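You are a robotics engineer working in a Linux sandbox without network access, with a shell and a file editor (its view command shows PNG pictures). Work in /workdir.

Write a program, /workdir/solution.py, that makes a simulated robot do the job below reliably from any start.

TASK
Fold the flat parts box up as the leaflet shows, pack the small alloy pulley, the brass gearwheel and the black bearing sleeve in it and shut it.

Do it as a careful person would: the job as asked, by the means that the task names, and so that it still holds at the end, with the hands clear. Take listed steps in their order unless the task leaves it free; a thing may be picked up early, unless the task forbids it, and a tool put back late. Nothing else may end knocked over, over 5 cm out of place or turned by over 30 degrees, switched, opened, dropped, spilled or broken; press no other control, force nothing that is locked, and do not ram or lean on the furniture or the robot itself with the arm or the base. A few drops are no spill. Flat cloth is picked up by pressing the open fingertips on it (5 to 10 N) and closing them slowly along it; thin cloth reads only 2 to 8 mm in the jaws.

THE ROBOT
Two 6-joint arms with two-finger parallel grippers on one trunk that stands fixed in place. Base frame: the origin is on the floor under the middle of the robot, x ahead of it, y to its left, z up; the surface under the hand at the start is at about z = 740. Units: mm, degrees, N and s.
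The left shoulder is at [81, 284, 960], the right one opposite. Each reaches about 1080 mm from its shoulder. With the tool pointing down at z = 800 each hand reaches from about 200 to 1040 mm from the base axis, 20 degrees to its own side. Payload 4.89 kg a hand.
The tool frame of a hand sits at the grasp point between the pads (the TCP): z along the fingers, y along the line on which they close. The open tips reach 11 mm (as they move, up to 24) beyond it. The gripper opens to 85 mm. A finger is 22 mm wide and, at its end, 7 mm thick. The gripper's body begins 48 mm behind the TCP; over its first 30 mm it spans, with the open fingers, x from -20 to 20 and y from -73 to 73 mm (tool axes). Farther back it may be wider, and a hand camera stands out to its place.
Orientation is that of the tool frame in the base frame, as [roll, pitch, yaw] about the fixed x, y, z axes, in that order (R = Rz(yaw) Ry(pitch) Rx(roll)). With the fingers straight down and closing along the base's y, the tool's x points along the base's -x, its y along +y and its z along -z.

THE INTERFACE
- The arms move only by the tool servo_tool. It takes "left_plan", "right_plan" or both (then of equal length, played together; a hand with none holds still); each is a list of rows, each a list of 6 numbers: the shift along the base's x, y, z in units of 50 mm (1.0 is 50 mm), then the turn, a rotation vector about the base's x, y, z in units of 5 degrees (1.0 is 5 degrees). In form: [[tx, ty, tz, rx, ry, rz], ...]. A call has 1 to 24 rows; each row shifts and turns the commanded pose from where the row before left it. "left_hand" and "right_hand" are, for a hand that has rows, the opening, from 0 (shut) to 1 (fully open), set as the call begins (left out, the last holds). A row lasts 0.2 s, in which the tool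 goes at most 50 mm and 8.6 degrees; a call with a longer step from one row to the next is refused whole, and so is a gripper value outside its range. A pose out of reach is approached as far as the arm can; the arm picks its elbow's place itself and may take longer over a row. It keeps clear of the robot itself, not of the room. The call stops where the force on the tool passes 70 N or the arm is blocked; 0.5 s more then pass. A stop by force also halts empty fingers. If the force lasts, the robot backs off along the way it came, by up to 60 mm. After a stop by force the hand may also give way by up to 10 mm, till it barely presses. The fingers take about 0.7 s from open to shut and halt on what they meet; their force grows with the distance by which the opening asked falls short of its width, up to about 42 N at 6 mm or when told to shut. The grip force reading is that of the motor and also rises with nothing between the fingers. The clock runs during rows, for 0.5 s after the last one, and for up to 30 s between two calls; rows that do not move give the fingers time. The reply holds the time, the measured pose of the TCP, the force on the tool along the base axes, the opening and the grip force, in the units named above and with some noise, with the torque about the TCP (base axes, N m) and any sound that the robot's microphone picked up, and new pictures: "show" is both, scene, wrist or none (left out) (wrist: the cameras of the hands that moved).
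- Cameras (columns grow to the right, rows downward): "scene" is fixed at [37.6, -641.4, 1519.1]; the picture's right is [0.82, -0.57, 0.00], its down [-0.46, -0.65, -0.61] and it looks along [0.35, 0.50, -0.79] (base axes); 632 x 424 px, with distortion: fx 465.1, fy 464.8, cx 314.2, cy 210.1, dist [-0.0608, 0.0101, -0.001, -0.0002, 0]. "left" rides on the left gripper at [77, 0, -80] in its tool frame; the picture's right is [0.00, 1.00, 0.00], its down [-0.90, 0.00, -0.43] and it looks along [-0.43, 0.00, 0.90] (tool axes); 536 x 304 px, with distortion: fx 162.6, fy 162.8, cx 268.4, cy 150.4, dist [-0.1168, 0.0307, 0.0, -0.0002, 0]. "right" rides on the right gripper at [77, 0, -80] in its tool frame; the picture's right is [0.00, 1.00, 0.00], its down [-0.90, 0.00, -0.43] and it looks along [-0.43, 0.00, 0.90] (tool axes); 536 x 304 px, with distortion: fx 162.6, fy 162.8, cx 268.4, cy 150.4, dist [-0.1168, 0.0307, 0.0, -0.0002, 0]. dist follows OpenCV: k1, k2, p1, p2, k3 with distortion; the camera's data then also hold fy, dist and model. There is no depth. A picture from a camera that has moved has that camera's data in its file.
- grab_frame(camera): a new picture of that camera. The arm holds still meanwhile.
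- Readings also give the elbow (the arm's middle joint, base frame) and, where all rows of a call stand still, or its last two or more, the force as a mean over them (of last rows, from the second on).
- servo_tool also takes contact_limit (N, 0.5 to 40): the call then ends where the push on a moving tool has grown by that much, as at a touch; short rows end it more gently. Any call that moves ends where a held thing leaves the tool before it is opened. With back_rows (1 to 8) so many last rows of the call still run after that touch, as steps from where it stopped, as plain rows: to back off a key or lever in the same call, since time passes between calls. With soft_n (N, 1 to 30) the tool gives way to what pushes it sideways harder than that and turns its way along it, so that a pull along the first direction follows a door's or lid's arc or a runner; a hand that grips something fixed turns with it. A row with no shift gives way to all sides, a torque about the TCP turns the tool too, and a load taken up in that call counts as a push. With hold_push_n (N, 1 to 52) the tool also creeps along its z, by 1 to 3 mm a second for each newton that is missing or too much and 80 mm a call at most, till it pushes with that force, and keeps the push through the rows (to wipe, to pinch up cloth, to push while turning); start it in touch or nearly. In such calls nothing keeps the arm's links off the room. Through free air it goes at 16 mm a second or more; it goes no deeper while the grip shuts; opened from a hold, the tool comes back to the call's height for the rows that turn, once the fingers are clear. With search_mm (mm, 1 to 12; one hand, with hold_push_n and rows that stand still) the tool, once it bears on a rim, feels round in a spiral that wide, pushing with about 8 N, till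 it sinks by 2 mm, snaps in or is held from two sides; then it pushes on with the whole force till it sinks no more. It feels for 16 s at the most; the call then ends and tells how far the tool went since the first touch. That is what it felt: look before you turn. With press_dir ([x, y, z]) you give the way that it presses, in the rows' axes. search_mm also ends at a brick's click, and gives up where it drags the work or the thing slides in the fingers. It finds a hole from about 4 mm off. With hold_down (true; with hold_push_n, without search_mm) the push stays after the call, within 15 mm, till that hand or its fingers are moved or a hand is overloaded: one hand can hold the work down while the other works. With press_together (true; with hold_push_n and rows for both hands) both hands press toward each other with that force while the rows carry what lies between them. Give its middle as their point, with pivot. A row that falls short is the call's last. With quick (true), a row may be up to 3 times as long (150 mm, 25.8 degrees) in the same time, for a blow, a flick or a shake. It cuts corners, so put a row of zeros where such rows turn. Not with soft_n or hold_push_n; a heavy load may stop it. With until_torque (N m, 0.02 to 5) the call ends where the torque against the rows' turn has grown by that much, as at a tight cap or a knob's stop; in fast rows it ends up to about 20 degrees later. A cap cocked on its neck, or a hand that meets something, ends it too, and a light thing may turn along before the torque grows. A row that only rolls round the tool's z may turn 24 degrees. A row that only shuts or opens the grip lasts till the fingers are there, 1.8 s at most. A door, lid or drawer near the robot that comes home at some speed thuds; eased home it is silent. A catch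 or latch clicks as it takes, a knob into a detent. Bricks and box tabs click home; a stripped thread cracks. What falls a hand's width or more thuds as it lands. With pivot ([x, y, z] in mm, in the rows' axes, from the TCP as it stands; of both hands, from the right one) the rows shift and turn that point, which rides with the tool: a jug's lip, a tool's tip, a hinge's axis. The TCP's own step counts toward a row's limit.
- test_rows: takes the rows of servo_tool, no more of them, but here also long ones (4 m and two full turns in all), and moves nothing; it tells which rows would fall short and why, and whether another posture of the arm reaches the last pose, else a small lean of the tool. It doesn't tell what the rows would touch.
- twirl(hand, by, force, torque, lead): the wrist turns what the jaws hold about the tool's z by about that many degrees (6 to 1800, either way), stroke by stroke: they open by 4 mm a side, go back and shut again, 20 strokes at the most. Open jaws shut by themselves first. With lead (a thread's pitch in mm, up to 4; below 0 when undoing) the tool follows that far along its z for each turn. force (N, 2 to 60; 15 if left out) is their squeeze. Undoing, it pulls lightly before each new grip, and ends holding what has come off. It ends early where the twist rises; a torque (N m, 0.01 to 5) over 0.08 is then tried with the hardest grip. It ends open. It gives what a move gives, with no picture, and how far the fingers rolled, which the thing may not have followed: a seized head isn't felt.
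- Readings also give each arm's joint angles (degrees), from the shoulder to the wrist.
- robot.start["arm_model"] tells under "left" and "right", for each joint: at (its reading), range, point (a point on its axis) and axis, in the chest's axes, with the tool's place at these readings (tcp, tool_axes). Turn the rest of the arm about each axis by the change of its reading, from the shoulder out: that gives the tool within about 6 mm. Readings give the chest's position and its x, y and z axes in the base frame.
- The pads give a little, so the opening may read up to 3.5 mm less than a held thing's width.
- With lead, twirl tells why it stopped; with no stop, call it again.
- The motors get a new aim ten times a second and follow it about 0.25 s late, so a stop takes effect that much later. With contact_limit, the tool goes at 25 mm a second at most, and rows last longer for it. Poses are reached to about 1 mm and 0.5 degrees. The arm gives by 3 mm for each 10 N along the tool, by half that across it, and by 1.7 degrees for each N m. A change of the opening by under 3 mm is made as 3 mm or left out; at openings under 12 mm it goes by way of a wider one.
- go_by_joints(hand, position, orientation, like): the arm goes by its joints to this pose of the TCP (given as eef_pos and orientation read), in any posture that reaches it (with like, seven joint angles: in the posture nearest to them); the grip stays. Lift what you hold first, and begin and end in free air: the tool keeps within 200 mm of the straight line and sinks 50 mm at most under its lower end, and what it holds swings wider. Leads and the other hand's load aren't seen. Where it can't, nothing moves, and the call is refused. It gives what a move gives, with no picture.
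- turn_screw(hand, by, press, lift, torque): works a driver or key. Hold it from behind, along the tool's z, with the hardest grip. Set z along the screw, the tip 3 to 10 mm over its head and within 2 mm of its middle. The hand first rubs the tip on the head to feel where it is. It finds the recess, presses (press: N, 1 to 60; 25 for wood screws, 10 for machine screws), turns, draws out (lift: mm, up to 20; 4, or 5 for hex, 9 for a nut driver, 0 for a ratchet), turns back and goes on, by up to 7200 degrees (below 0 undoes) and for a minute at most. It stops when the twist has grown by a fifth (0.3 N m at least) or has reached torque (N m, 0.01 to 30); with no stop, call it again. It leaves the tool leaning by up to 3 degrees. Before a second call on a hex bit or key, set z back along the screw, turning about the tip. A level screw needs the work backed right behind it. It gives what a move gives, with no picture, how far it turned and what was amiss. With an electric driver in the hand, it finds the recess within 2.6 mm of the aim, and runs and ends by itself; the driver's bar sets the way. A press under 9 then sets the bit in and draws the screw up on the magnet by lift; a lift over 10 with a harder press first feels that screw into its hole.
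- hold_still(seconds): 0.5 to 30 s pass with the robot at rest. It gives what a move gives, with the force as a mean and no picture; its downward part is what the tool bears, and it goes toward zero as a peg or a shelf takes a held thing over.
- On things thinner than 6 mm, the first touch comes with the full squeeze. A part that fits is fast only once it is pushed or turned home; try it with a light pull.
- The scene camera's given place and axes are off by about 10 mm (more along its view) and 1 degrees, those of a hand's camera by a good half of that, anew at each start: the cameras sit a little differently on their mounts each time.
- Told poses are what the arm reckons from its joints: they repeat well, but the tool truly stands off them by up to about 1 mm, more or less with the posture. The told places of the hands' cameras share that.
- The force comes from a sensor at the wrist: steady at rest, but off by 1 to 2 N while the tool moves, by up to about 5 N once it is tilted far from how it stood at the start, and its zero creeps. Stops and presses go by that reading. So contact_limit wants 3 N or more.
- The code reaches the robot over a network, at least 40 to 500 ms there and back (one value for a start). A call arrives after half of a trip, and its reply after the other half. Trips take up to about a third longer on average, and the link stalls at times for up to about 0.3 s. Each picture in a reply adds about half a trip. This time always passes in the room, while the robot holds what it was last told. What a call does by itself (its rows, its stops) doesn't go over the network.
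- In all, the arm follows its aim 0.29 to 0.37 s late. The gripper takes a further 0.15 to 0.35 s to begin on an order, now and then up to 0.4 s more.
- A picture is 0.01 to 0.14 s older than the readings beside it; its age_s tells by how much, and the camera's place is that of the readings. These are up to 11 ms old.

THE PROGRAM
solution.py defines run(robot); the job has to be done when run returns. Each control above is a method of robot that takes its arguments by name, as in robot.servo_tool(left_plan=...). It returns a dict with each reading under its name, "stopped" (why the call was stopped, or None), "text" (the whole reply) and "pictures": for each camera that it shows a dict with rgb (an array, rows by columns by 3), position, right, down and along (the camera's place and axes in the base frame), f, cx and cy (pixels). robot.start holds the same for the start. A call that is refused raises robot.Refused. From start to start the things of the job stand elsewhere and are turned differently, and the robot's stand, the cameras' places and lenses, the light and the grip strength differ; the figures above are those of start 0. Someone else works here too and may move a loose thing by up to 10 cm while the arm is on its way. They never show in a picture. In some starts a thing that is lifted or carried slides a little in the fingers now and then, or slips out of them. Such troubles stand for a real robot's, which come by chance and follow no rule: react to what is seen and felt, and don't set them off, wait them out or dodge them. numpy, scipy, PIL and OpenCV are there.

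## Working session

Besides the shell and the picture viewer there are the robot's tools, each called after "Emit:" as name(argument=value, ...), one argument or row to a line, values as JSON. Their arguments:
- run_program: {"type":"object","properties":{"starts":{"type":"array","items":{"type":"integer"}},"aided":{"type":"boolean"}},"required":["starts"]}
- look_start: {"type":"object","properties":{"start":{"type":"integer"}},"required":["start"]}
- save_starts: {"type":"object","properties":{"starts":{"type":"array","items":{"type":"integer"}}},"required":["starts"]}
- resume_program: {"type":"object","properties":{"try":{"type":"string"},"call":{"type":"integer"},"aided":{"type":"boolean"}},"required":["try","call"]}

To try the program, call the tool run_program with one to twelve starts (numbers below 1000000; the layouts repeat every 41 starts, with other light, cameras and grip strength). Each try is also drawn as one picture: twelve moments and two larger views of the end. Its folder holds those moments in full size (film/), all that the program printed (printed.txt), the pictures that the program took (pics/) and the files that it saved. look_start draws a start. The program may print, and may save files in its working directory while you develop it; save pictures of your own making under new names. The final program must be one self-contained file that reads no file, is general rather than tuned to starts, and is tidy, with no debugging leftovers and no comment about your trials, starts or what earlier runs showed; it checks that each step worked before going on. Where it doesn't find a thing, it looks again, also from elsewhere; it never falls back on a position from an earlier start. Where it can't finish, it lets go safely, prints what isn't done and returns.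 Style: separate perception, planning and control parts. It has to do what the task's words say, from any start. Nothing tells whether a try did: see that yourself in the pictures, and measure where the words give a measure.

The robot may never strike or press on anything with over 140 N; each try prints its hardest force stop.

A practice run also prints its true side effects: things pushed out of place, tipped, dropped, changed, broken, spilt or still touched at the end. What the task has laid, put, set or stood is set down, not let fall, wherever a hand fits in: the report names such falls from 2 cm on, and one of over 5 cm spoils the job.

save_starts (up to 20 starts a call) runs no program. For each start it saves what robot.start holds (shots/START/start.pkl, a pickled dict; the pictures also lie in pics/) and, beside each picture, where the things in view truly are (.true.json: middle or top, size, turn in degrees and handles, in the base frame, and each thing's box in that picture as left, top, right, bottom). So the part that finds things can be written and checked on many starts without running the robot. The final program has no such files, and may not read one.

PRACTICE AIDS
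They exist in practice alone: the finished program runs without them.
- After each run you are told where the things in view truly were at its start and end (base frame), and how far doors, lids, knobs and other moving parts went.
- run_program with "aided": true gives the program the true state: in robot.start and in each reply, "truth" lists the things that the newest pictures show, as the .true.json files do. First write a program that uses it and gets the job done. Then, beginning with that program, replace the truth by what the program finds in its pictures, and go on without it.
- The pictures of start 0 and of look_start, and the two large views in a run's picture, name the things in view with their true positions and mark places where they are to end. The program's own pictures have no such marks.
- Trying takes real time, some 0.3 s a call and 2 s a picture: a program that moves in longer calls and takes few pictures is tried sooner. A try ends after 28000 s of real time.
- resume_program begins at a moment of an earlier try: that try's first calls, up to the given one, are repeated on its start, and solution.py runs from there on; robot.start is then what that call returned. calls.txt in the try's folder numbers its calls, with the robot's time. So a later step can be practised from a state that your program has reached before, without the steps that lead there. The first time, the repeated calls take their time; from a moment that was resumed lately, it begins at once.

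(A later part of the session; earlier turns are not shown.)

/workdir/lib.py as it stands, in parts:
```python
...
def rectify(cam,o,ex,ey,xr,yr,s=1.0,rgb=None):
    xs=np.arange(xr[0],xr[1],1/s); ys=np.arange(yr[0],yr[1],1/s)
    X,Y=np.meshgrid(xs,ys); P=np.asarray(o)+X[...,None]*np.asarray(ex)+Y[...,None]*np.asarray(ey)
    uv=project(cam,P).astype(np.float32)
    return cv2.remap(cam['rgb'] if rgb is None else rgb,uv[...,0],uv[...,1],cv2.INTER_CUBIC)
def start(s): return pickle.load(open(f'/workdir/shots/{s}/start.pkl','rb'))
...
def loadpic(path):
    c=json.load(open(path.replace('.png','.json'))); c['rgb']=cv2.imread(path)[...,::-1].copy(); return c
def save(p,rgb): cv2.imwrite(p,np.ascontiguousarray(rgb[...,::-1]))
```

View /workdir/v/a.png

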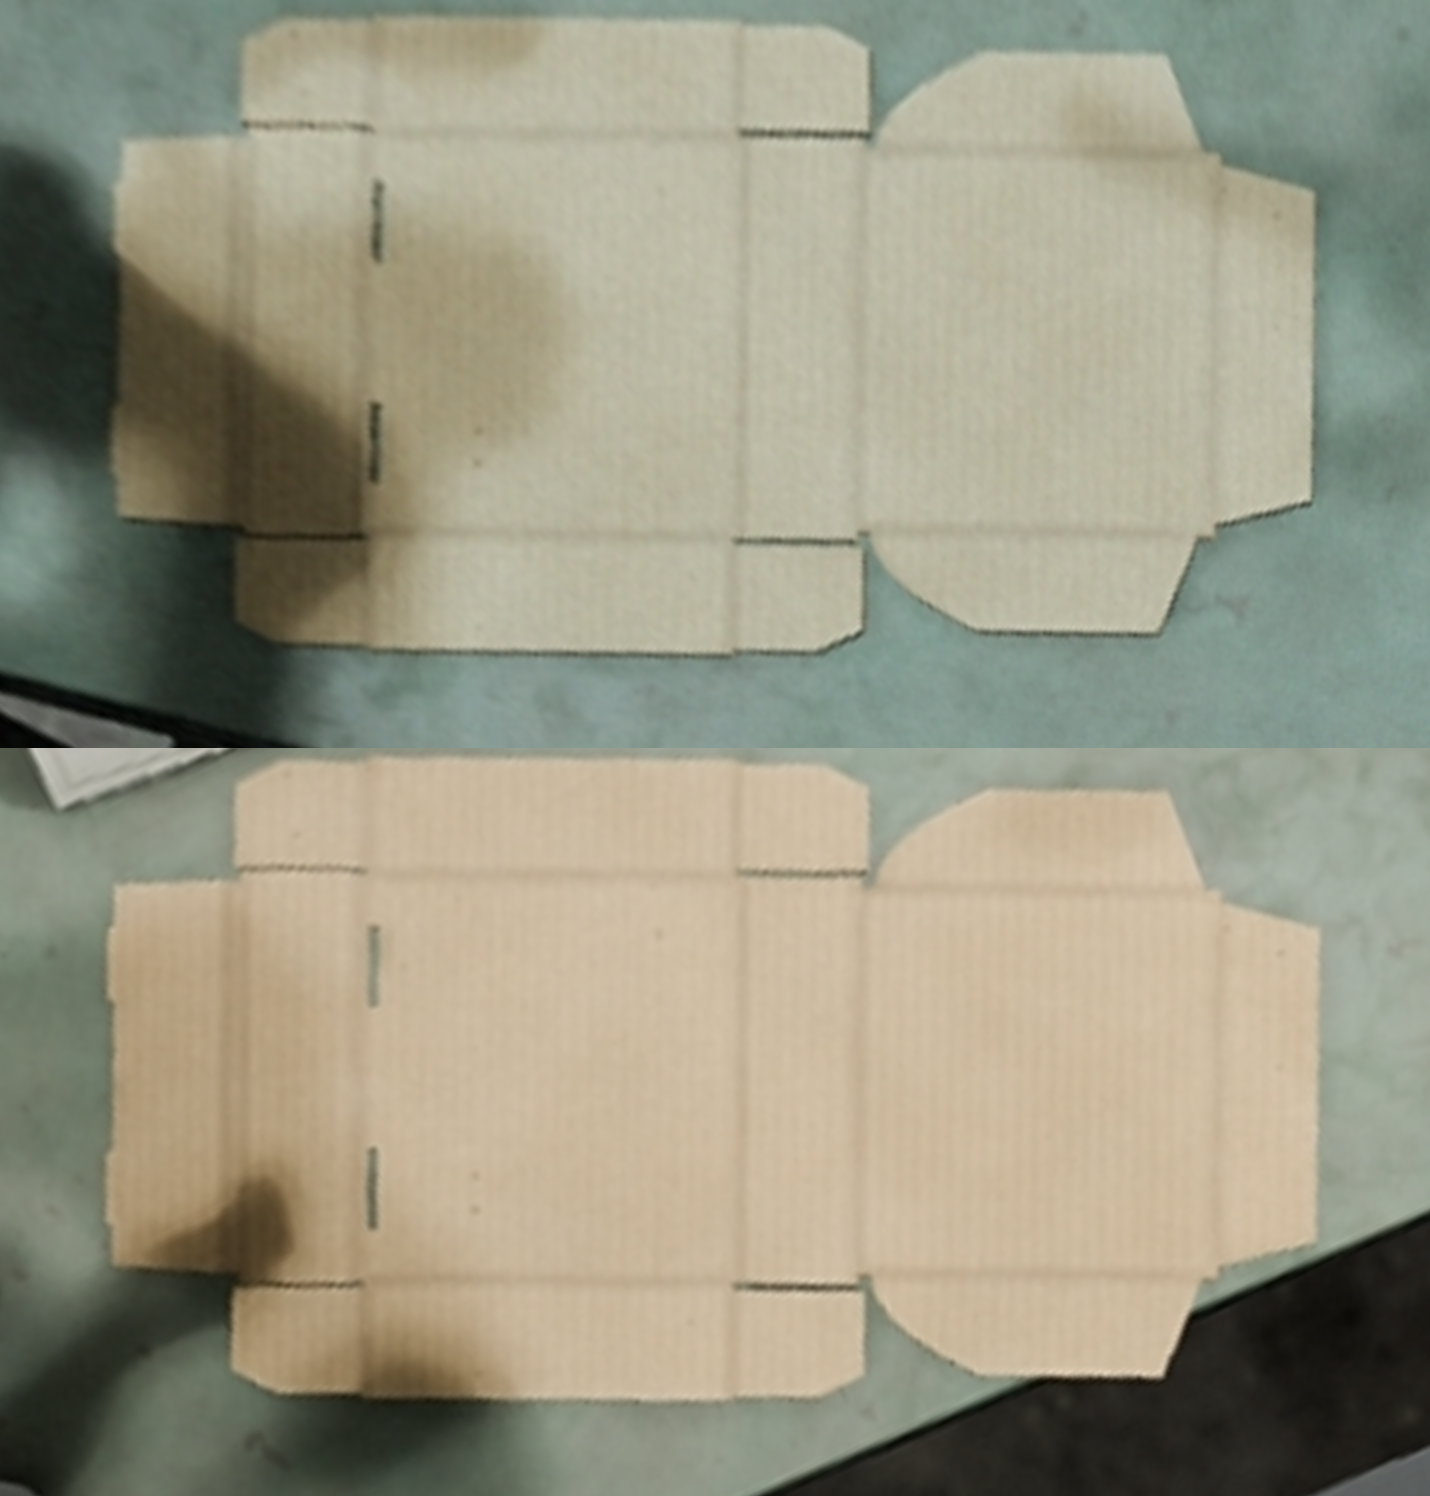

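View /workdir/v/b.png

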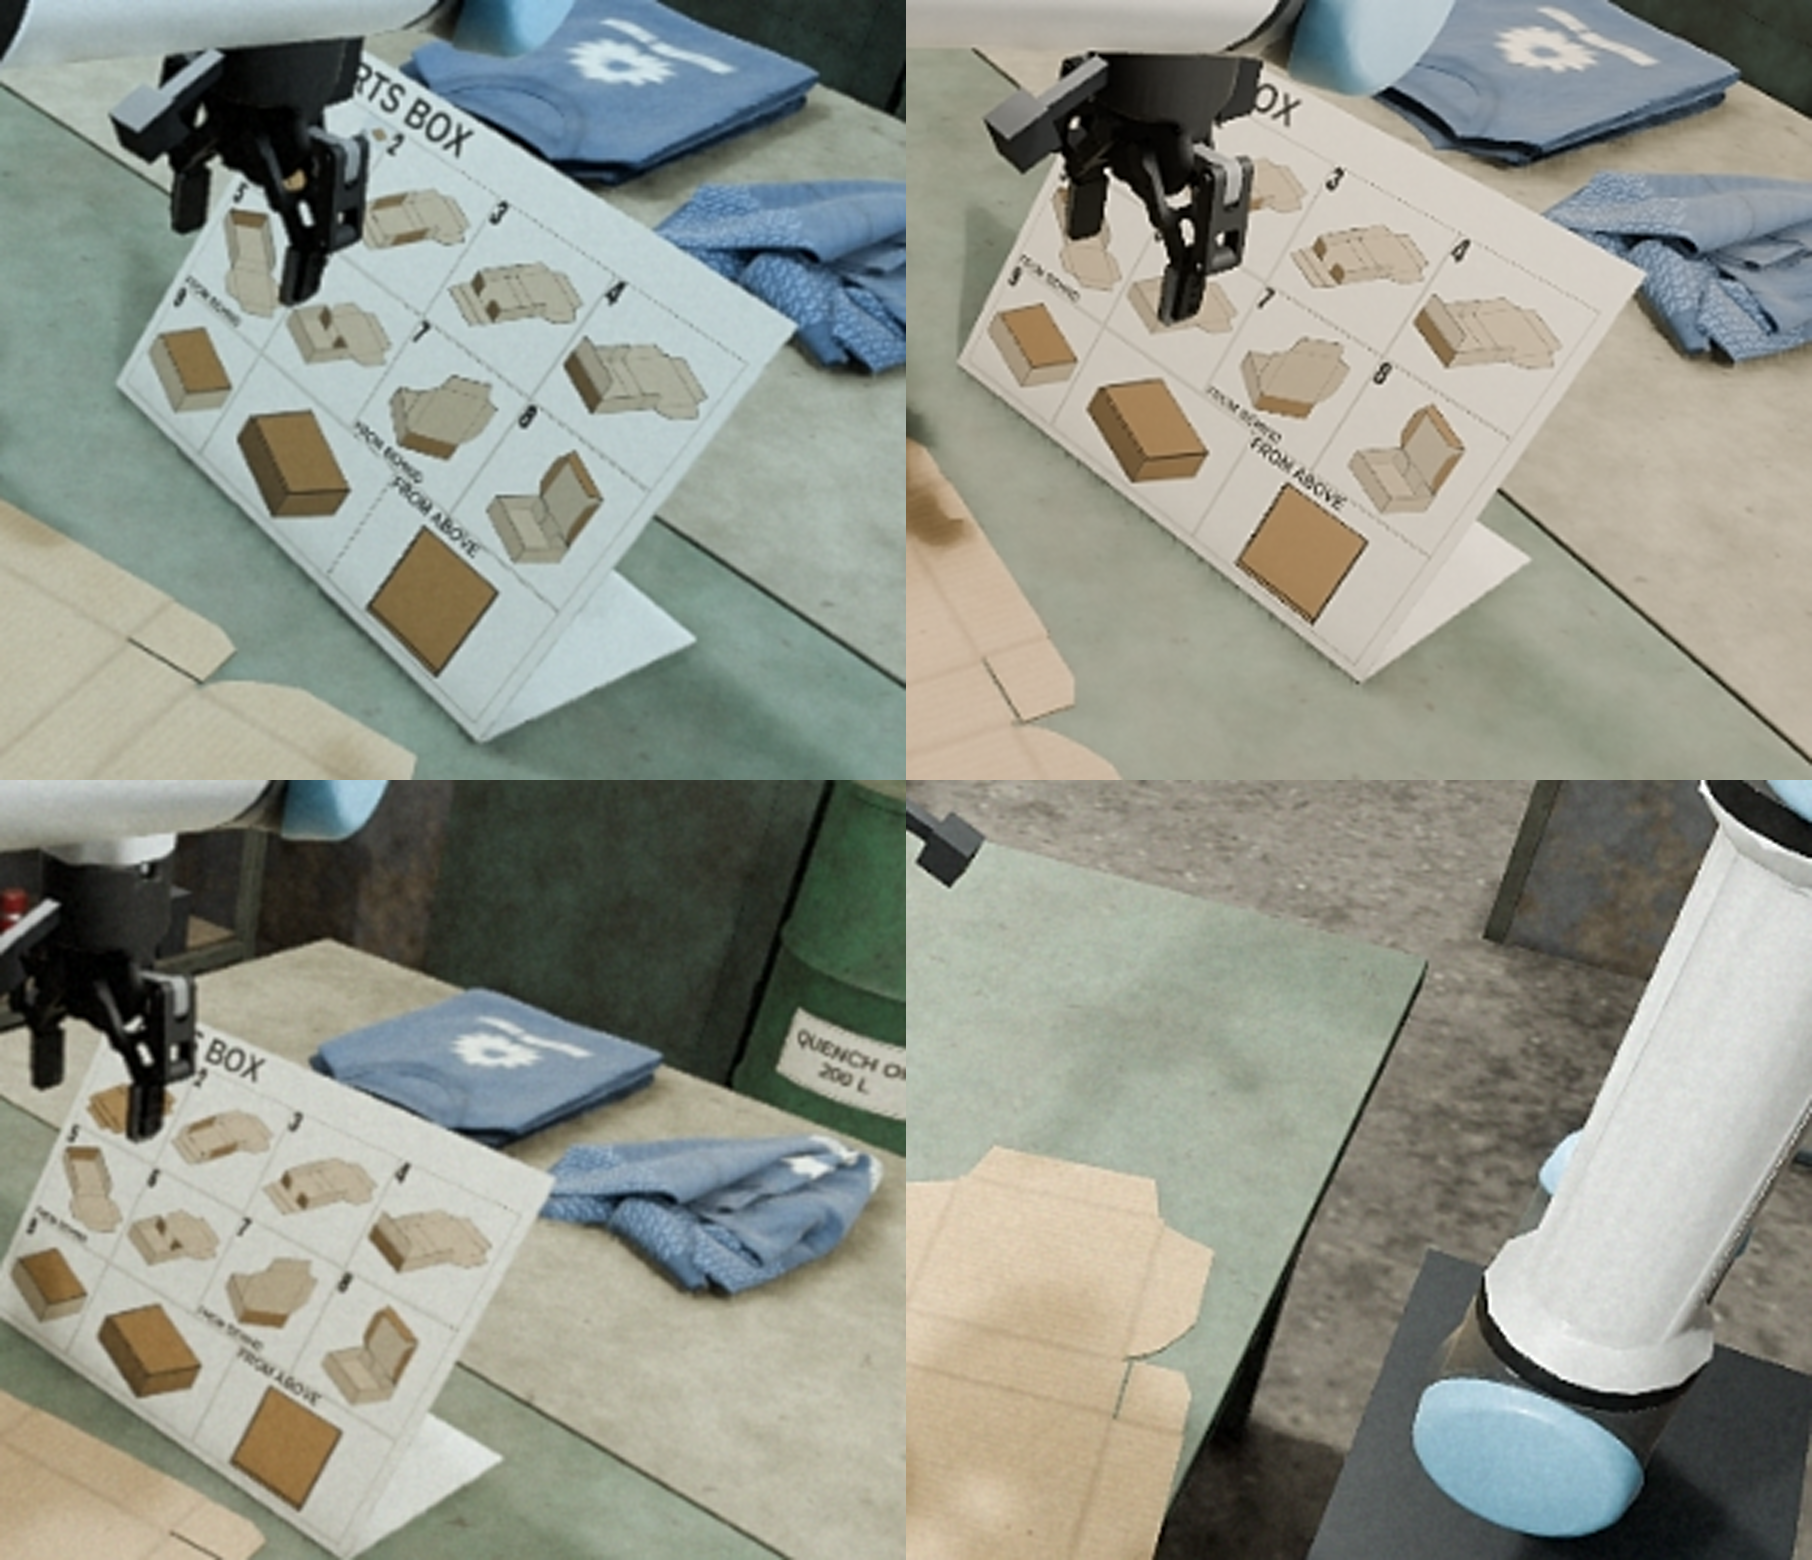

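```bash
cd /workdir; mkdir -p exp; cat > exp/base.py <<'E'
import numpy as np, cv2, json, pickle
from scipy.spatial.transform import Rotation as Rot
np.set_printoptions(precision=1,suppress=True,linewidth=200)
A=lambda *v: np.array(v,float)
def unit(v): v=np.asarray(v,float); return v/np.linalg.norm(v)
def rot(axis,deg): return Rot.from_rotvec(unit(axis)*np.radians(deg)).as_matrix()
DOWN=np.diag([-1.,1,-1])
class Ctl:
    def __init__(s,robot):
        s.r=robot; s.last=robot.start; s.cmd={h:s.meas(h) for h in ('left','right')}
    def meas(s,h):
        return np.array(s.last[h+'_eef_pos'],float), Rot.from_euler('xyz',s.last[h+'_orientation'],degrees=True).as_matrix()
    def force(s,h): return np.array(s.last[h+'_ft_force'])
    def rows(s,h,poses):
        p,R=s.cmd[h]; out=[]
        for q,Q in poses:
            out.append([float(x) for x in np.r_[(q-p)/50,np.degrees(Rot.from_matrix(Q@R.T).as_rotvec())/5]]); p,R=q,Q
        return out
    def play(s,paths,hands={},**kw):
        n=max(len(p) for p in paths.values())
        paths={h:list(p)+[p[-1]]*(n-len(p)) for h,p in paths.items()}
        show=kw.pop('show',None)
        for i in range(0,n,24):
            a=dict(kw)
            for h,p in paths.items():
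                a[h+'_plan']=s.rows(h,p[i:i+24])
                if h in hands and i==0: a[h+'_hand']=hands[h]
            if show and i+24>=n: a['show']=show
            s.last=s.r.servo_tool(**a)
            for h,p in paths.items(): s.cmd[h]=p[i:i+24][-1]
            if s.last['stopped']:
                print('STOP',s.last['stopped'])
                for h in paths: s.cmd[h]=s.meas(h)
                break
        return s.last
    def line(s,a,b,step=40,turn=8):
        (p,R),(q,Q)=a,b; v=Rot.from_matrix(Q@R.T).as_rotvec()
        n=max(1,int(np.ceil(max(np.linalg.norm(q-p)/step,np.degrees(np.linalg.norm(v))/turn))))
        return [(p+(q-p)*k/n,Rot.from_rotvec(v*k/n).as_matrix()@R) for k in range(1,n+1)]
    def go(s,h,p,R=None,hand=None,step=40,still=0,**kw):
        R=s.cmd[h][1] if R is None else R
        path=s.line(s.cmd[h],(np.array(p,float),R),step); path+=[path[-1]]*still
        return s.play({h:path},{} if hand is None else {h:hand},**kw)
    def rep(s,h,tag=''):
        p,R=s.meas(h); print(tag,h,'t',s.last['time_s'],'p',p,'err',p-s.cmd[h][0],'F',s.force(h),'M',s.last[h+'_moment'],'open',s.last[h+'_opening'])
E
cat > exp/e1.py <<'E'
def run(robot):
    c=Ctl(robot)
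    T={t['name']:t for t in robot.start['truth']} if isinstance(robot.start['truth'],list) else robot.start['truth']
    print(robot.start['truth'])
    L=T['leaflet']; a=np.radians(L['yaw']); ex=A(np.cos(a),np.sin(a),0); ey=A(-np.sin(a),np.cos(a),0)
    ctr=np.array(L['centre']); up=unit(ey*193+A(0,0,265)); n=np.cross(ex,up)
    R=rot(A(0,0,1),L['yaw']+90)@rot(A(0,1,0),-20)@DOWN
    for u,w in [(-110,90),(110,90),(110,-10),(-110,-10)]:
        cam=ctr+ex*u+up*w+n*165
        c.go('right',cam-R@A(77,0,-80),R,still=2,show='wrist'); c.rep('right')
    B=T['flat parts box']; a=np.radians(B['yaw']); ex=A(np.cos(a),np.sin(a),0); ey=A(-np.sin(a),np.cos(a),0); o=np.array(B['centre'])
    R=rot(A(0,0,1),B['yaw']-180)@rot(A(0,1,0),12)@DOWN
    for y,h in [(-110,190),(60,190),(230,190),(60,330)]:
        cam=o+ey*y+A(0,0,h)-ex*10
        c.go('right',cam-R@A(77,0,-80),R,still=2,show='wrist'); c.rep('right')
    print(c.last['text'])
    c.go('right',A(450,-20,900),DOWN,hand=0,still=2,show='wrist')
    # look at the right fingers with the left camera
    R=rot(A(0,0,1),-90)@rot(A(0,1,0),-55)@DOWN
    c.go('left',A(450,160,880)-R@A(77,0,-80),R,still=2,show='wrist'); c.rep('left')
    c.go('right',A(450,-20,900),rot(A(0,0,1),90)@DOWN,hand=0,still=2); robot.grab_frame(camera='left')
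    c.go('right',A(450,-20,900),hand=1,still=5); robot.grab_frame(camera='left')
    c.go('left',A(500,360,1000),DOWN)
    # touch the table and the card
    for tag,q,hand in [('table',o+ey*(-260),0),('card',o,0),('card .5',o,0.5),('card 1',o,1)]:
        c.go('right',A(q[0],q[1],800),DOWN,hand=hand,still=3)
        c.go('right',A(q[0],q[1],772),still=2); c.rep('right',tag)
        c.go('right',A(q[0],q[1],745),step=1.5,contact_limit=4); c.rep('right',tag)
        print(c.last['text'])
        c.go('right',c.cmd['right'][0],still=2); c.rep('right',tag)
        for k in range(3):
            c.go('right',c.cmd['right'][0]-A(0,0,1),still=2); c.rep('right',tag)
        c.go('right',c.cmd['right'][0],still=2); c.rep('right',tag)
        c.go('right',A(q[0],q[1],800),still=2); c.rep('right',tag)
E
cat exp/base.py exp/e1.py > solution.py
```

```text
(no output)
```

Emit:
run_program(
  starts=[2],
  aided=true,
)

```text
start 2: the program ran to its end; ended at 96 s after 51 calls; force stops 0; side effects: none; picture: runs/004_start2/film.png
truly, at the start (base frame, mm): flat parts box middle [472.0, -100.0, 741.0], turned -166.0 degrees; small alloy pulley middle [338.0, 254.0, 748.0], turned -161.0 degrees; flat parts box inside top [473.0, -102.0, 743.0], turned -166.0 degrees; brass gearwheel middle [675.0, 173.0, 748.0], turned 120.0 degrees; black bearing sleeve middle [505.0, 265.0, 748.0], turned -24.0 degrees; leaflet middle [822.0, -156.0, 873.0], turned -96.0 degrees; flat parts box left back ear middle [613.0, -182.0, 741.0], turned to 0.0 degrees (shut 90.0, open 0.0); flat parts box left side middle [587.0, -73.0, 741.0], turned to 0.0 degrees (shut 90.0, open 0.0); flat parts box left lid wing middle [629.0, -293.0, 741.0], turned to 0.0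 degrees (shut 90.0, open 0.0); flat parts box back wall middle [499.0, -210.0, 741.0], turned to -0.0 degrees (shut 90.0, open 0.0); flat parts box left front ear middle [561.0, 37.0, 741.0], turned to -0.0 degrees (shut 90.0, open 0.0); flat parts box lid middle [524.0, -315.0, 741.0], turned to 0.0 degrees (shut 90.0, open 0.0); flat parts box inner wall middle [432.0, 68.0, 741.0], turned to -0.0 degrees (shut 90.0, open 0.0); flat parts box front wall middle [446.0, 10.0, 741.0], turned to -0.0 degrees (shut 90.0, open 0.0); flat parts box wall top middle [439.0, 39.0, 741.0], turned to -0.0 degrees (shut 90.0, open 0.0); flat parts box right back ear middle [384.0, -237.0, 741.0], turned to 0.0 degrees (shut 90.0, open 0.0)
truly, at the end (base frame, mm): flat parts box middle [472.0, -100.0, 741.0], turned -166.0 degrees; small alloy pulley middle [338.0, 254.0, 748.0], turned -161.0 degrees; flat parts box inside top [473.0, -102.0, 743.0], turned -166.0 degrees; black bearing sleeve middle [505.0, 265.0, 748.0], turned -24.0 degrees; flat parts box front wall middle [446.0, 10.0, 742.0], turned to 0.0 degrees (shut 90.0, open 0.0); flat parts box back wall middle [499.0, -210.0, 741.0], turned to 0.0 degrees (shut 90.0, open 0.0); flat parts box right side middle [357.0, -128.0, 742.0], turned to 0.0 degrees (shut 90.0, open 0.0); flat parts box left side middle [587.0, -73.0, 742.0], turned to 0.0 degrees (shut 90.0, open 0.0); flat parts box wall top middle [439.0, 39.0, 742.0], turned to -0.0 degrees (shut 90.0, open 0.0); flat parts box right front ear middle [331.0, -18.0, 742.0], turned to 0.0 degrees (shut 90.0, open 0.0); flat parts box left front ear middle [561.0, 37.0, 742.0], turned to 0.0 degrees (shut 90.0, open 0.0); flat parts box right back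 ear middle [384.0, -237.0, 742.0], turned to 0.0 degrees (shut 90.0, open 0.0); flat parts box left back ear middle [613.0, -182.0, 742.0], turned to 0.0 degrees (shut 90.0, open 0.0); flat parts box inner wall middle [432.0, 68.0, 742.0], turned to -0.0 degrees (shut 90.0, open 0.0); flat parts box lid middle [524.0, -315.0, 741.0], turned to -0.0 degrees (shut 90.0, open 0.0); flat parts box right lid wing middle [420.0, -344.0, 742.0], turned to 0.0 degrees (shut 90.0, open 0.0)
truly, parts that move: flat parts box left back ear turns from 90 (shut) to 0 (open) degrees: 0 at the start, 0 to 0 on the way, 0 at the end; flat parts box left side turns from 90 (shut) to 0 (open) degrees: 0 at the start, 0 to 0 on the way, 0 at the end; flat parts box left lid wing turns from 90 (shut) to 0 (open) degrees: 0 at the start, 0 to 0 on the way, 0 at the end; flat parts box back wall turns from 90 (shut) to 0 (open) degrees: -0 at the start, -0 to -0 on the way, 0 at the end; flat parts box left front ear turns from 90 (shut) to 0 (open) degrees: -0 at the start, -0 to -0 on the way, 0 at the end; flat parts box lid turns from 90 (shut) to 0 (open) degrees: 0 at the start, 0 to 0 on the way, -0 at the end; flat parts box inner wall turns from 90 (shut) to 0 (open) degrees: -0 at the start, -0 to -0 on the way, -0 at the end; flat parts box front wall turns from 90 (shut) to 0 (open) degrees: -0 at the start, -0 to -0 on the way, 0 at the end
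] err [0.  0.  0.9] F [-0.5 -0.1  3.1] M [-0.02, -0.04, -0.01] open 42.8
card .5 right t 75.5 p [ 471.9 -100.   765. ] err [-0.1  0.   1.8] F [-1.2 -0.5  5.8] M [-0.03, -0.03, 0.02] open 42.8
card .5 right t 76.9 p [471.9 -99.9 765. ] err [-0.1  0.1  2.8] F [-1.8 -0.9  8.4] M [-0.04, -0.01, 0.01] open 42.8
card .5 right t 78.3 p [472.  -99.9 765. ] err [0.  0.1 2.8] F [-2.  -0.8  8.4] M [-0.04, -0.04, 0.0] open 42.8
card .5 right t 79.8 p [472.1 -99.7 800.4] err [0.1 0.3 0.4] F [ 0.2 -0.6 -0.4] M [0.09, 0.04, -0.02] open 42.8
card 1 right t 83.4 p [471.9 -99.8 772.2] err [-0.1  0.2  0.2] F [ 0.  -0.1 -0.1] M [0.01, 0.0, 0.01] open 85.2
STOP stopped in row 15 (right hand): the force on the tool changed by as much as was asked; the commanded pose now lies on the row's line, as far along as the tool got
card 1 right t 87.1 p [472.2 -99.9 754. ] err [0. 0. 0.] F [-0.3 -0.8  1.2] M [0.11, -0.05, 0.0] open 85.2
time_s: 87.1
left_eef_pos: [500.1, 360.3, 1000.0]
left_orientation: [-179.9, 0.0, -179.9]
left_ft_force: [0.0, 0.3, -0.3]
left_moment: [-0.03, 0.0, -0.01]
left_opening: 85.2
left_finger_force: 0.2
left_joint angles: [-9.9, -5.8, 0.0, 116.8, 111.0, 90.0, -9.7]
left_elbow: [18.9, 405.9, 1383.0]
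right_eef_pos: [472.2, -99.9, 754.0]
right_orientation: [-179.9, -0.1, -180.0]
right_ft_force: [-0.3, -0.8, 1.2]
right_moment: [0.11, -0.05, 0.0]
right_opening: 85.2
right_finger_force: 0.2
right_joint angles: [23.0, 28.7, 0.0, 120.5, 149.1, 90.0, 23.0]
right_elbow: [245.0, -333.9, 1333.1]
right joints allow a turn about the tool's z of: [150.0, -190.0]
chest position: [-0.1, -0.0, 960.0]
chest axes: [[1.0, 0.0, 0.0], [0.0, 1.0, 0.0], [0.0, 0.0, 1.0]]
stopped in row 15 (right hand): the force on the tool changed by as much as was asked; the commanded pose now lies on the row's line, as far along as the tool got
card 1 right t 88.5 p [472.2 -99.8 754.1] err [0.  0.1 0.1] F [-0.5 -0.9  0.8] M [0.09, -0.06, 0.0] open 85.2
card 1 right t 89.9 p [472.2 -99.8 753.9] err [0.  0.1 0.9] F [-0.6 -0.9  2.7] M [0.11, -0.05, 0.03] open 85.2
card 1 right t 91.3 p [472.2 -99.7 753.8] err [0.  0.2 1.8] F [-1.3 -0.8  5.2] M [0.07, -0.05, 0.02] open 85.5
card 1 right t 92.7 p [472.2 -99.7 753.7] err [0.  0.2 2.7] F [-2.  -1.5  8. ] M [0.09, -0.05, 0.02] open 85.5
card 1 right t 94.1 p [472.2 -99.7 753.7] err [0.  0.2 2.7] F [-2.1 -1.6  8.1] M [0.1, -0.06, 0.02] open 85.5
card 1 right t 95.8 p [471.7 -99.5 799.7] err [-0.3  0.5 -0.3] F [ 0.1  0.1 -0.3] M [-0.01, 0.01, -0.02] open 85.2
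```

```bash
cd /workdir; ls runs runs/004_start2 runs/004_start2/*/; head -c 6000 runs/004_start2/printed.txt; grep -E "^(table|card )" runs/004_start2/printed.txt | head -20; head -20 runs/004_start2/calls.txt
```

```text
runs:
004_start2

runs/004_start2:
calls.txt
film
film.png
pics
printed.txt
solution.py

runs/004_start2/film/:
00_0s.png
01_7s.png
02_19s.png
03_25s.png
04_40s.png
05_46s.png
06_58s.png
07_63s.png
08_76s.png
09_82s.png
10_93s.png
11_96s.png

runs/004_start2/pics/:
000_left.json
000_left.png
000_right.json
000_right.png
000_scene.json
000_scene.png
001_right.json
001_right.png
002_right.json
002_right.png
003_right.json
003_right.png
005_right.json
005_right.png
006_right.json
006_right.png
008_right.json
008_right.png
009_right.json
009_right.png
010_right.json
010_right.png
012_right.json
012_right.png
013_left.json
013_left.png
016_left.json
016_left.png
019_left.json
019_left.png
[{'name': 'flat parts box', 'centre': [472.0, -100.0, 741.0], 'size': [183.0, 173.0, 3.0], 'yaw': -166.0, 'tilt': 0, 'foot_top_z': [740.0, 743.0]}, {'name': 'small alloy pulley', 'centre': [338.0, 254.0, 748.0], 'size': [52.0, 52.0, 17.0], 'yaw': -161.0, 'tilt': 0, 'foot_top_z': [740.0, 757.0]}, {'name': 'flat parts box inside', 'top': [473.0, -102.0, 743.0], 'size': [156.0, 136.0], 'yaw': -166.0}, {'name': 'brass gearwheel', 'centre': [675.0, 173.0, 748.0], 'size': [48.0, 47.0, 16.0], 'yaw': 120.0, 'tilt': 0, 'foot_top_z': [740.0, 756.0]}, {'name': 'black bearing sleeve', 'centre': [505.0, 265.0, 748.0], 'size': [44.0, 44.0, 17.0], 'yaw': -24.0, 'tilt': 0, 'foot_top_z': [740.0, 757.0]}, {'name': 'leaflet', 'centre': [822.0, -156.0, 873.0], 'size': [420.0, 193.0, 265.0], 'yaw': -96.0, 'tilt': 0, 'foot_top_z': [740.0, 1005.0]}, {'name': 'flat parts box left back ear', 'centre':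 [613.0, -182.0, 741.0], 'handles': [[608.0, -207.0, 741.0]], 'moves': 'turns', 'axis': [-0.97, -0.23, 0.0], 'pivot': [607.0, -153.0, 741.0], 'now': 0.0, 'shut_open': [90.0, 0.0]}, {'name': 'flat parts box left side', 'centre': [587.0, -73.0, 741.0], 'moves': 'turns', 'axis': [0.23, -0.97, 0.0], 'pivot': [561.0, -79.0, 741.0], 'now': 0.0, 'shut_open': [90.0, 0.0]}, {'name': 'flat parts box left lid wing', 'centre': [629.0, -293.0, 741.0], 'handles': [[648.0, -302.0, 741.0]], 'moves': 'turns', 'axis': [0.23, -0.97, 0.0], 'pivot': [609.0, -295.0, 741.0], 'now': 0.0, 'shut_open': [90.0, 0.0]}, {'name': 'flat parts box back wall', 'centre': [499.0, -210.0, 741.0], 'moves': 'turns', 'axis': [-0.97, -0.23, 0.0], 'pivot': [492.0, -184.0, 741.0], 'now': -0.0, 'shut_open': [90.0, 0.0]}, {'name': 'flat parts box left front ear', 'centre': [561.0, 37.0, 741.0], 'handles': [[545.0, 56.0, 741.0]], 'moves': 'turns', 'axis': [0.97, 0.23, 0.0], 'pivot': [568.0, 8.0, 741.0], 'now': -0.0, 'shut_open': [90.0, 0.0]}, {'name': 'flat parts box lid', 'centre': [524.0, -315.0, 741.0], 'moves': 'turns', 'axis': [-0.97, -0.23, 0.0], 'pivot': [505.0, -236.0, 741.0], 'now': 0.0, 'shut_open': [90.0, 0.0]}, {'name': 'flat parts box inner wall', 'centre': [432.0, 68.0, 741.0], 'handles': [[428.0, 85.0, 741.0]], 'moves': 'turns', 'axis': [0.97, 0.23, 0.0], 'pivot': [438.0, 42.0, 741.0], 'now': -0.0, 'shut_open': [90.0, 0.0]}, {'name': 'flat parts box front wall', 'centre': [446.0, 10.0, 741.0], 'moves': 'turns', 'axis': [0.97, 0.23, 0.0], 'pivot': [452.0, -16.0, 741.0], 'now': -0.0, 'shut_open': [90.0, 0.0]}, {'name': 'flat parts box wall top', 'centre': [439.0, 39.0, 741.0], 'moves': 'turns', 'axis': [0.97, 0.23, 0.0], 'pivot': [439.0, 36.0, 741.0], 'now': -0.0, 'shut_open': [90.0, 0.0]}, {'name': 'flat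 parts box right back ear', 'centre': [384.0, -237.0, 741.0], 'handles': [[393.0, -258.0, 741.0]], 'moves': 'turns', 'axis': [-0.97, -0.23, 0.0], 'pivot': [376.0, -209.0, 741.0], 'now': 0.0, 'shut_open': [90.0, 0.0]}]
 right t 2.4 p [852.6 -49.1 993.7] err [-0.1 -0.5 -0.3] F [-0.3 -0.5 -0.6] M [0.08, -0.09, 0.03] open 85.2
 right t 4.8 p [ 830.  -267.9  993.6] err [ 0.3 -0.5 -0.4] F [ 0.1  0.1 -0.3] M [0.0, -0.01, 0.01] open 85.2
 right t 6.7 p [ 771.6 -261.4  913.3] err [ 0.4 -0.1  0.1] F [-0.2 -0.5 -0.1] M [0.08, -0.05, 0.05] open 85.2
 right t 9.2 p [793.7 -42.2 913.6] err [-0.5  0.3  0.4] F [ 0.1 -0.8 -0.7] M [0.13, -0.04, 0.04] open 85.2
 right t 12.1 p [511.9  23.2 836.5] err [-0.1 -0.1 -0.2] F [ 0.2 -0.4 -0.2] M [0.05, 0.04, -0.03] open 85.2
 right t 14.3 p [ 552.5 -142.1  836.3] err [-0.7 -0.5 -0.4] F [-0.2 -0.4 -0.6] M [0.03, 0.01, -0.02] open 85.2
 right t 16.6 p [ 593.8 -306.9  836.3] err [-0.5 -0.3 -0.4] F [-0.1 -0.4 -0.7] M [0.05, 0.02, -0.02] open 85.2
 right t 19.1 p [ 552.5 -141.8  976.4] err [-0.7 -0.2 -0.3] F [-0.4 -0.2 -1.1] M [0.02, 0.0, -0.03] open 85.2
time_s: 19.1
left_eef_pos: [503.8, 334.4, 974.2]
left_orientation: [-180.0, 0.0, -180.0]
left_ft_force: [0.1, 0.0, -0.1]
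left_mean force: [-0.05, 0.05, 0.12]
left_moment: [0.0, 0.03, -0.01]
left_opening: 85.2
left_finger_force: 0.0
left_joint angles: [-6.3, -3.0, 0.0, 118.4, 115.4, 90.0, -6.4]
left_elbow: [39.1, 411.1, 1384.0]
right_eef_pos: [552.5, -141.8, 976.4]
right_orientation: [-179.9, -12.0, -166.0]
right_ft_force: [-0.4, -0.2, -1.1]
right_mean force: [-0.49, 0.4, -0.44]
right_moment: [0.02, 0.0, -0.03]
right_opening: 85.2
right_finger_force: 0.2
right_joint angles: [15.6, 18.0, 0.0, 91.4, 97.5, 89.7, 1.6]
right_elbow: [185.1, -378.0, 1364.1]
right joints allow a turn about the tool's z of: [170.0, -170.0]
chest position: [-0.1, -0.0, 960.0]
chest axes: [[1.0, 0.0, 0.0], [0.0, 1.0, 0.0], [0.0, 0.0, 1.0]]
 left t 25.3 p [450.5  50.8 897.3] err [0.5 0.5 0.1] F [-1.1  4.2 -0.8] M [-0.49, -0.09, 0.17] open 85.2
table right t 41.0 p [408.6 152.6 772.1] err [-0.5  0.3  0.1] F [ 0.7 -0.6 -0.4] M [0.09, 0.1, -0.01] open 0.0
STOP stopped in row 8 (right hand): the force on the tool changed by as much as was asked; the commanded pose now lies on the row's line, as far along as the tool got
table right t 43.2 p [408.7 152.6 764. ] err [0. 0. 0.] F [ 0.2 -0.5  0.3] M [0.09, 0.02, 0.01] open 0.0
time_s: 43.2
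left_eef_pos: [500.1, 360.3, 1000.0]
left_orientation: [-179.9, 0.0, -179.9]
left_ft_force: [-0.3, 0.1, -0.4]
left_moment: [-0.01, -0.05, 0.0]
left_opening: 85.2
left_finger_force: 0.1
left_joint angles: [-9.9, -5.8, 0.0, 116.8, 111.0, 90.0, -9.7]
left_elbow: [18.9, 405.9, 1383.0]
right_eef_pos: [408.7, 152.6, 764.0]
right_orientation: [-179.9, 0.0, 179.9]
right_ft_force: [0.2, -0.5, 0.3]
right_moment: [0.09, 0.02, 0.01]
right_opening: 0.0
right_finger_force: 34.8
right_joint angles: [47.2, 40.9, 0.0, 93.7, 134.5, 90.1, 47.3]
right_elbow: [244.0, -210.9, 1280.9]
right joints allow a turn about the tool's z of: [120.0, -220.0]
chest position: [-0.1, -0.0, 960.0]
chest axes: [[1.0, 0.0, 0.0], [0.0, 1.0, 0.0], [0.0, 0.0, 1.0]]
stopped in row 8 (right hand): the force on the tool changed by as much as was asked; the commanded pose now lies on the row's line, as far along as the tool gtable right t 41.0 p [408.6 152.6 772.1] err [-0.5  0.3  0.1] F [ 0.7 -0.6 -0.4] M [0.09, 0.1, -0.01] open 0.0
table right t 43.2 p [408.7 152.6 764. ] err [0. 0. 0.] F [ 0.2 -0.5  0.3] M [0.09, 0.02, 0.01] open 0.0
table right t 44.6 p [408.7 152.6 764. ] err [0. 0. 0.] F [ 0.2 -0.5  0.1] M [0.07, 0.04, 0.01] open 0.0
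table right t 46.0 p [408.7 152.6 764. ] err [0. 0. 1.] F [-0.2 -1.   2.7] M [0.07, 0.02, 0.01] open 0.0
table right t 47.4 p [408.7 152.6 764. ] err [0. 0. 2.] F [-0.7 -1.9  5. ] M [0.09, 0.02, 0.02] open 0.0
table right t 48.8 p [408.7 152.6 764. ] err [0. 0. 3.] F [-1.2 -2.3  7.2] M [0.05, 0.05, 0.01] open 0.0
table right t 50.2 p [408.7 152.6 764. ] err [0. 0. 3.] F [-1.  -2.5  7.4] M [0.08, 0.07, 0.01] open 0.0
table right t 51.6 p [408.9 151.6 799.4] err [-0.2 -0.7 -0.6] F [-0.3 -0.2 -0.6] M [0.02, -0.03, -0.01] open 0.0
card right t 55.9 p [472.2 -99.9 771.6] err [ 0.2  0.1 -0.4] F [-0.2  0.   0. ] M [-0.01, -0.03, 0.01] open 0.0
card right t 57.8 p [ 472.1 -100.   766.9] err [0. 0. 0.] F [0.2 0.5 0.2] M [-0.05, -0.02, -0.01] open 0.0
card right t 59.2 p [ 472.1 -100.   766.9] err [0. 0. 0.] F [ 0.1  0.  -0.1] M [0.01, 0.0, 0.0] open 0.0
card right t 60.6 p [ 472.1 -100.   766.8] err [0.  0.  0.9] F [-0.5 -0.1  2.3] M [-0.01, 0.01, 0.01] open 0.0
card right t 62.0 p [ 472.1 -100.   766.7] err [0.  0.  1.8] F [-1.1 -0.4  4.9] M [-0.02, 0.02, 0.0] open 0.0
card right t 63.4 p [ 472.1 -100.   766.7] err [0.  0.  2.8] F [-1.6 -1.   7.7] M [-0.01, 0.04, 0.0] open 0.0
card right t 64.8 p [ 472.1 -100.   766.7] err [0.  0.  2.8] F [-1.7 -0.7  7.4] M [-0.05, 0.03, 0.0] open 0.0
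card right t 66.2 p [ 472.1 -100.   800. ] err [0.1 0.  0. ] F [-0.1 -0.1 -0.9] M [0.01, -0.01, -0.01] open 0.0
card .5 right t 69.2 p [472.1 -99.9 772.1] err [0.1 0.1 0.1] F [-0.1  0.1 -0.7] M [-0.02, -0.02, 0.01] open 42.8
card .5 right t 71.3 p [ 472.  -100.   765.2] err [0. 0. 0.] F [-0.1 -0.1  0.7] M [0.01, -0.05, 0.02] open 42.8
card .5 right t 72.7 p [ 472.  -100.   765.2] err [0. 0. 0.] F [-0.4 -0.3  0.8] M [0.03, -0.07, 0.01] open 42.8
card .5 right t 74.1 p [ 472.  -100.   765.1] err [0.  0.  0.9] F [-0.5 -0.1  3.1] M [-0.02, -0.04, -0.01] open 42.8
1 2.4 s servo_tool
2 4.8 s servo_tool
3 6.7 s servo_tool
4 9.2 s servo_tool
5 12.1 s servo_tool
6 14.3 s servo_tool
7 16.6 s servo_tool
8 19.1 s servo_tool
9 21.4 s servo_tool
10 25.3 s servo_tool
11 28.9 s servo_tool
12 29.1 s grab_frame
13 32.2 s servo_tool
14 32.3 s grab_frame
15 35.8 s servo_tool
16 39.6 s servo_tool
17 41.0 s servo_tool
18 43.2 s servo_tool
19 44.6 s servo_tool
20 46.0 s servo_tool
```

```bash
cd /workdir; python3 -c "
from lib import *
P='runs/004_start2/pics/'
a=np.radians(-96); ex=np.array([np.cos(a),np.sin(a),0]); ey=np.array([-np.sin(a),np.cos(a),0]); up=ey*193+[0,0,265]; up/=np.linalg.norm(up); ctr=np.array([822,-156,873.])
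ims=[]
for n,(u,w) in zip(['001','002','003','005'],[(-110,90),(110,90),(110,-10),(-110,-10)]):
    c=loadpic(P+n+'_right.png'); ims.append(rectify(c,ctr,ex,-up,(u-115,u+115),(-w-85,-w+70),4))
save('v/a.png',np.vstack([np.hstack(ims[:2]),np.hstack(ims[2:][::-1])]))
ims=[cv2.resize(loadpic(P+n+'_left.png')['rgb'][:,120:420],None,fx=2,fy=2,interpolation=cv2.INTER_CUBIC) for n in ['013','016','019']]
save('v/b.png',np.hstack(ims))
"
```

```text
(no output)
```

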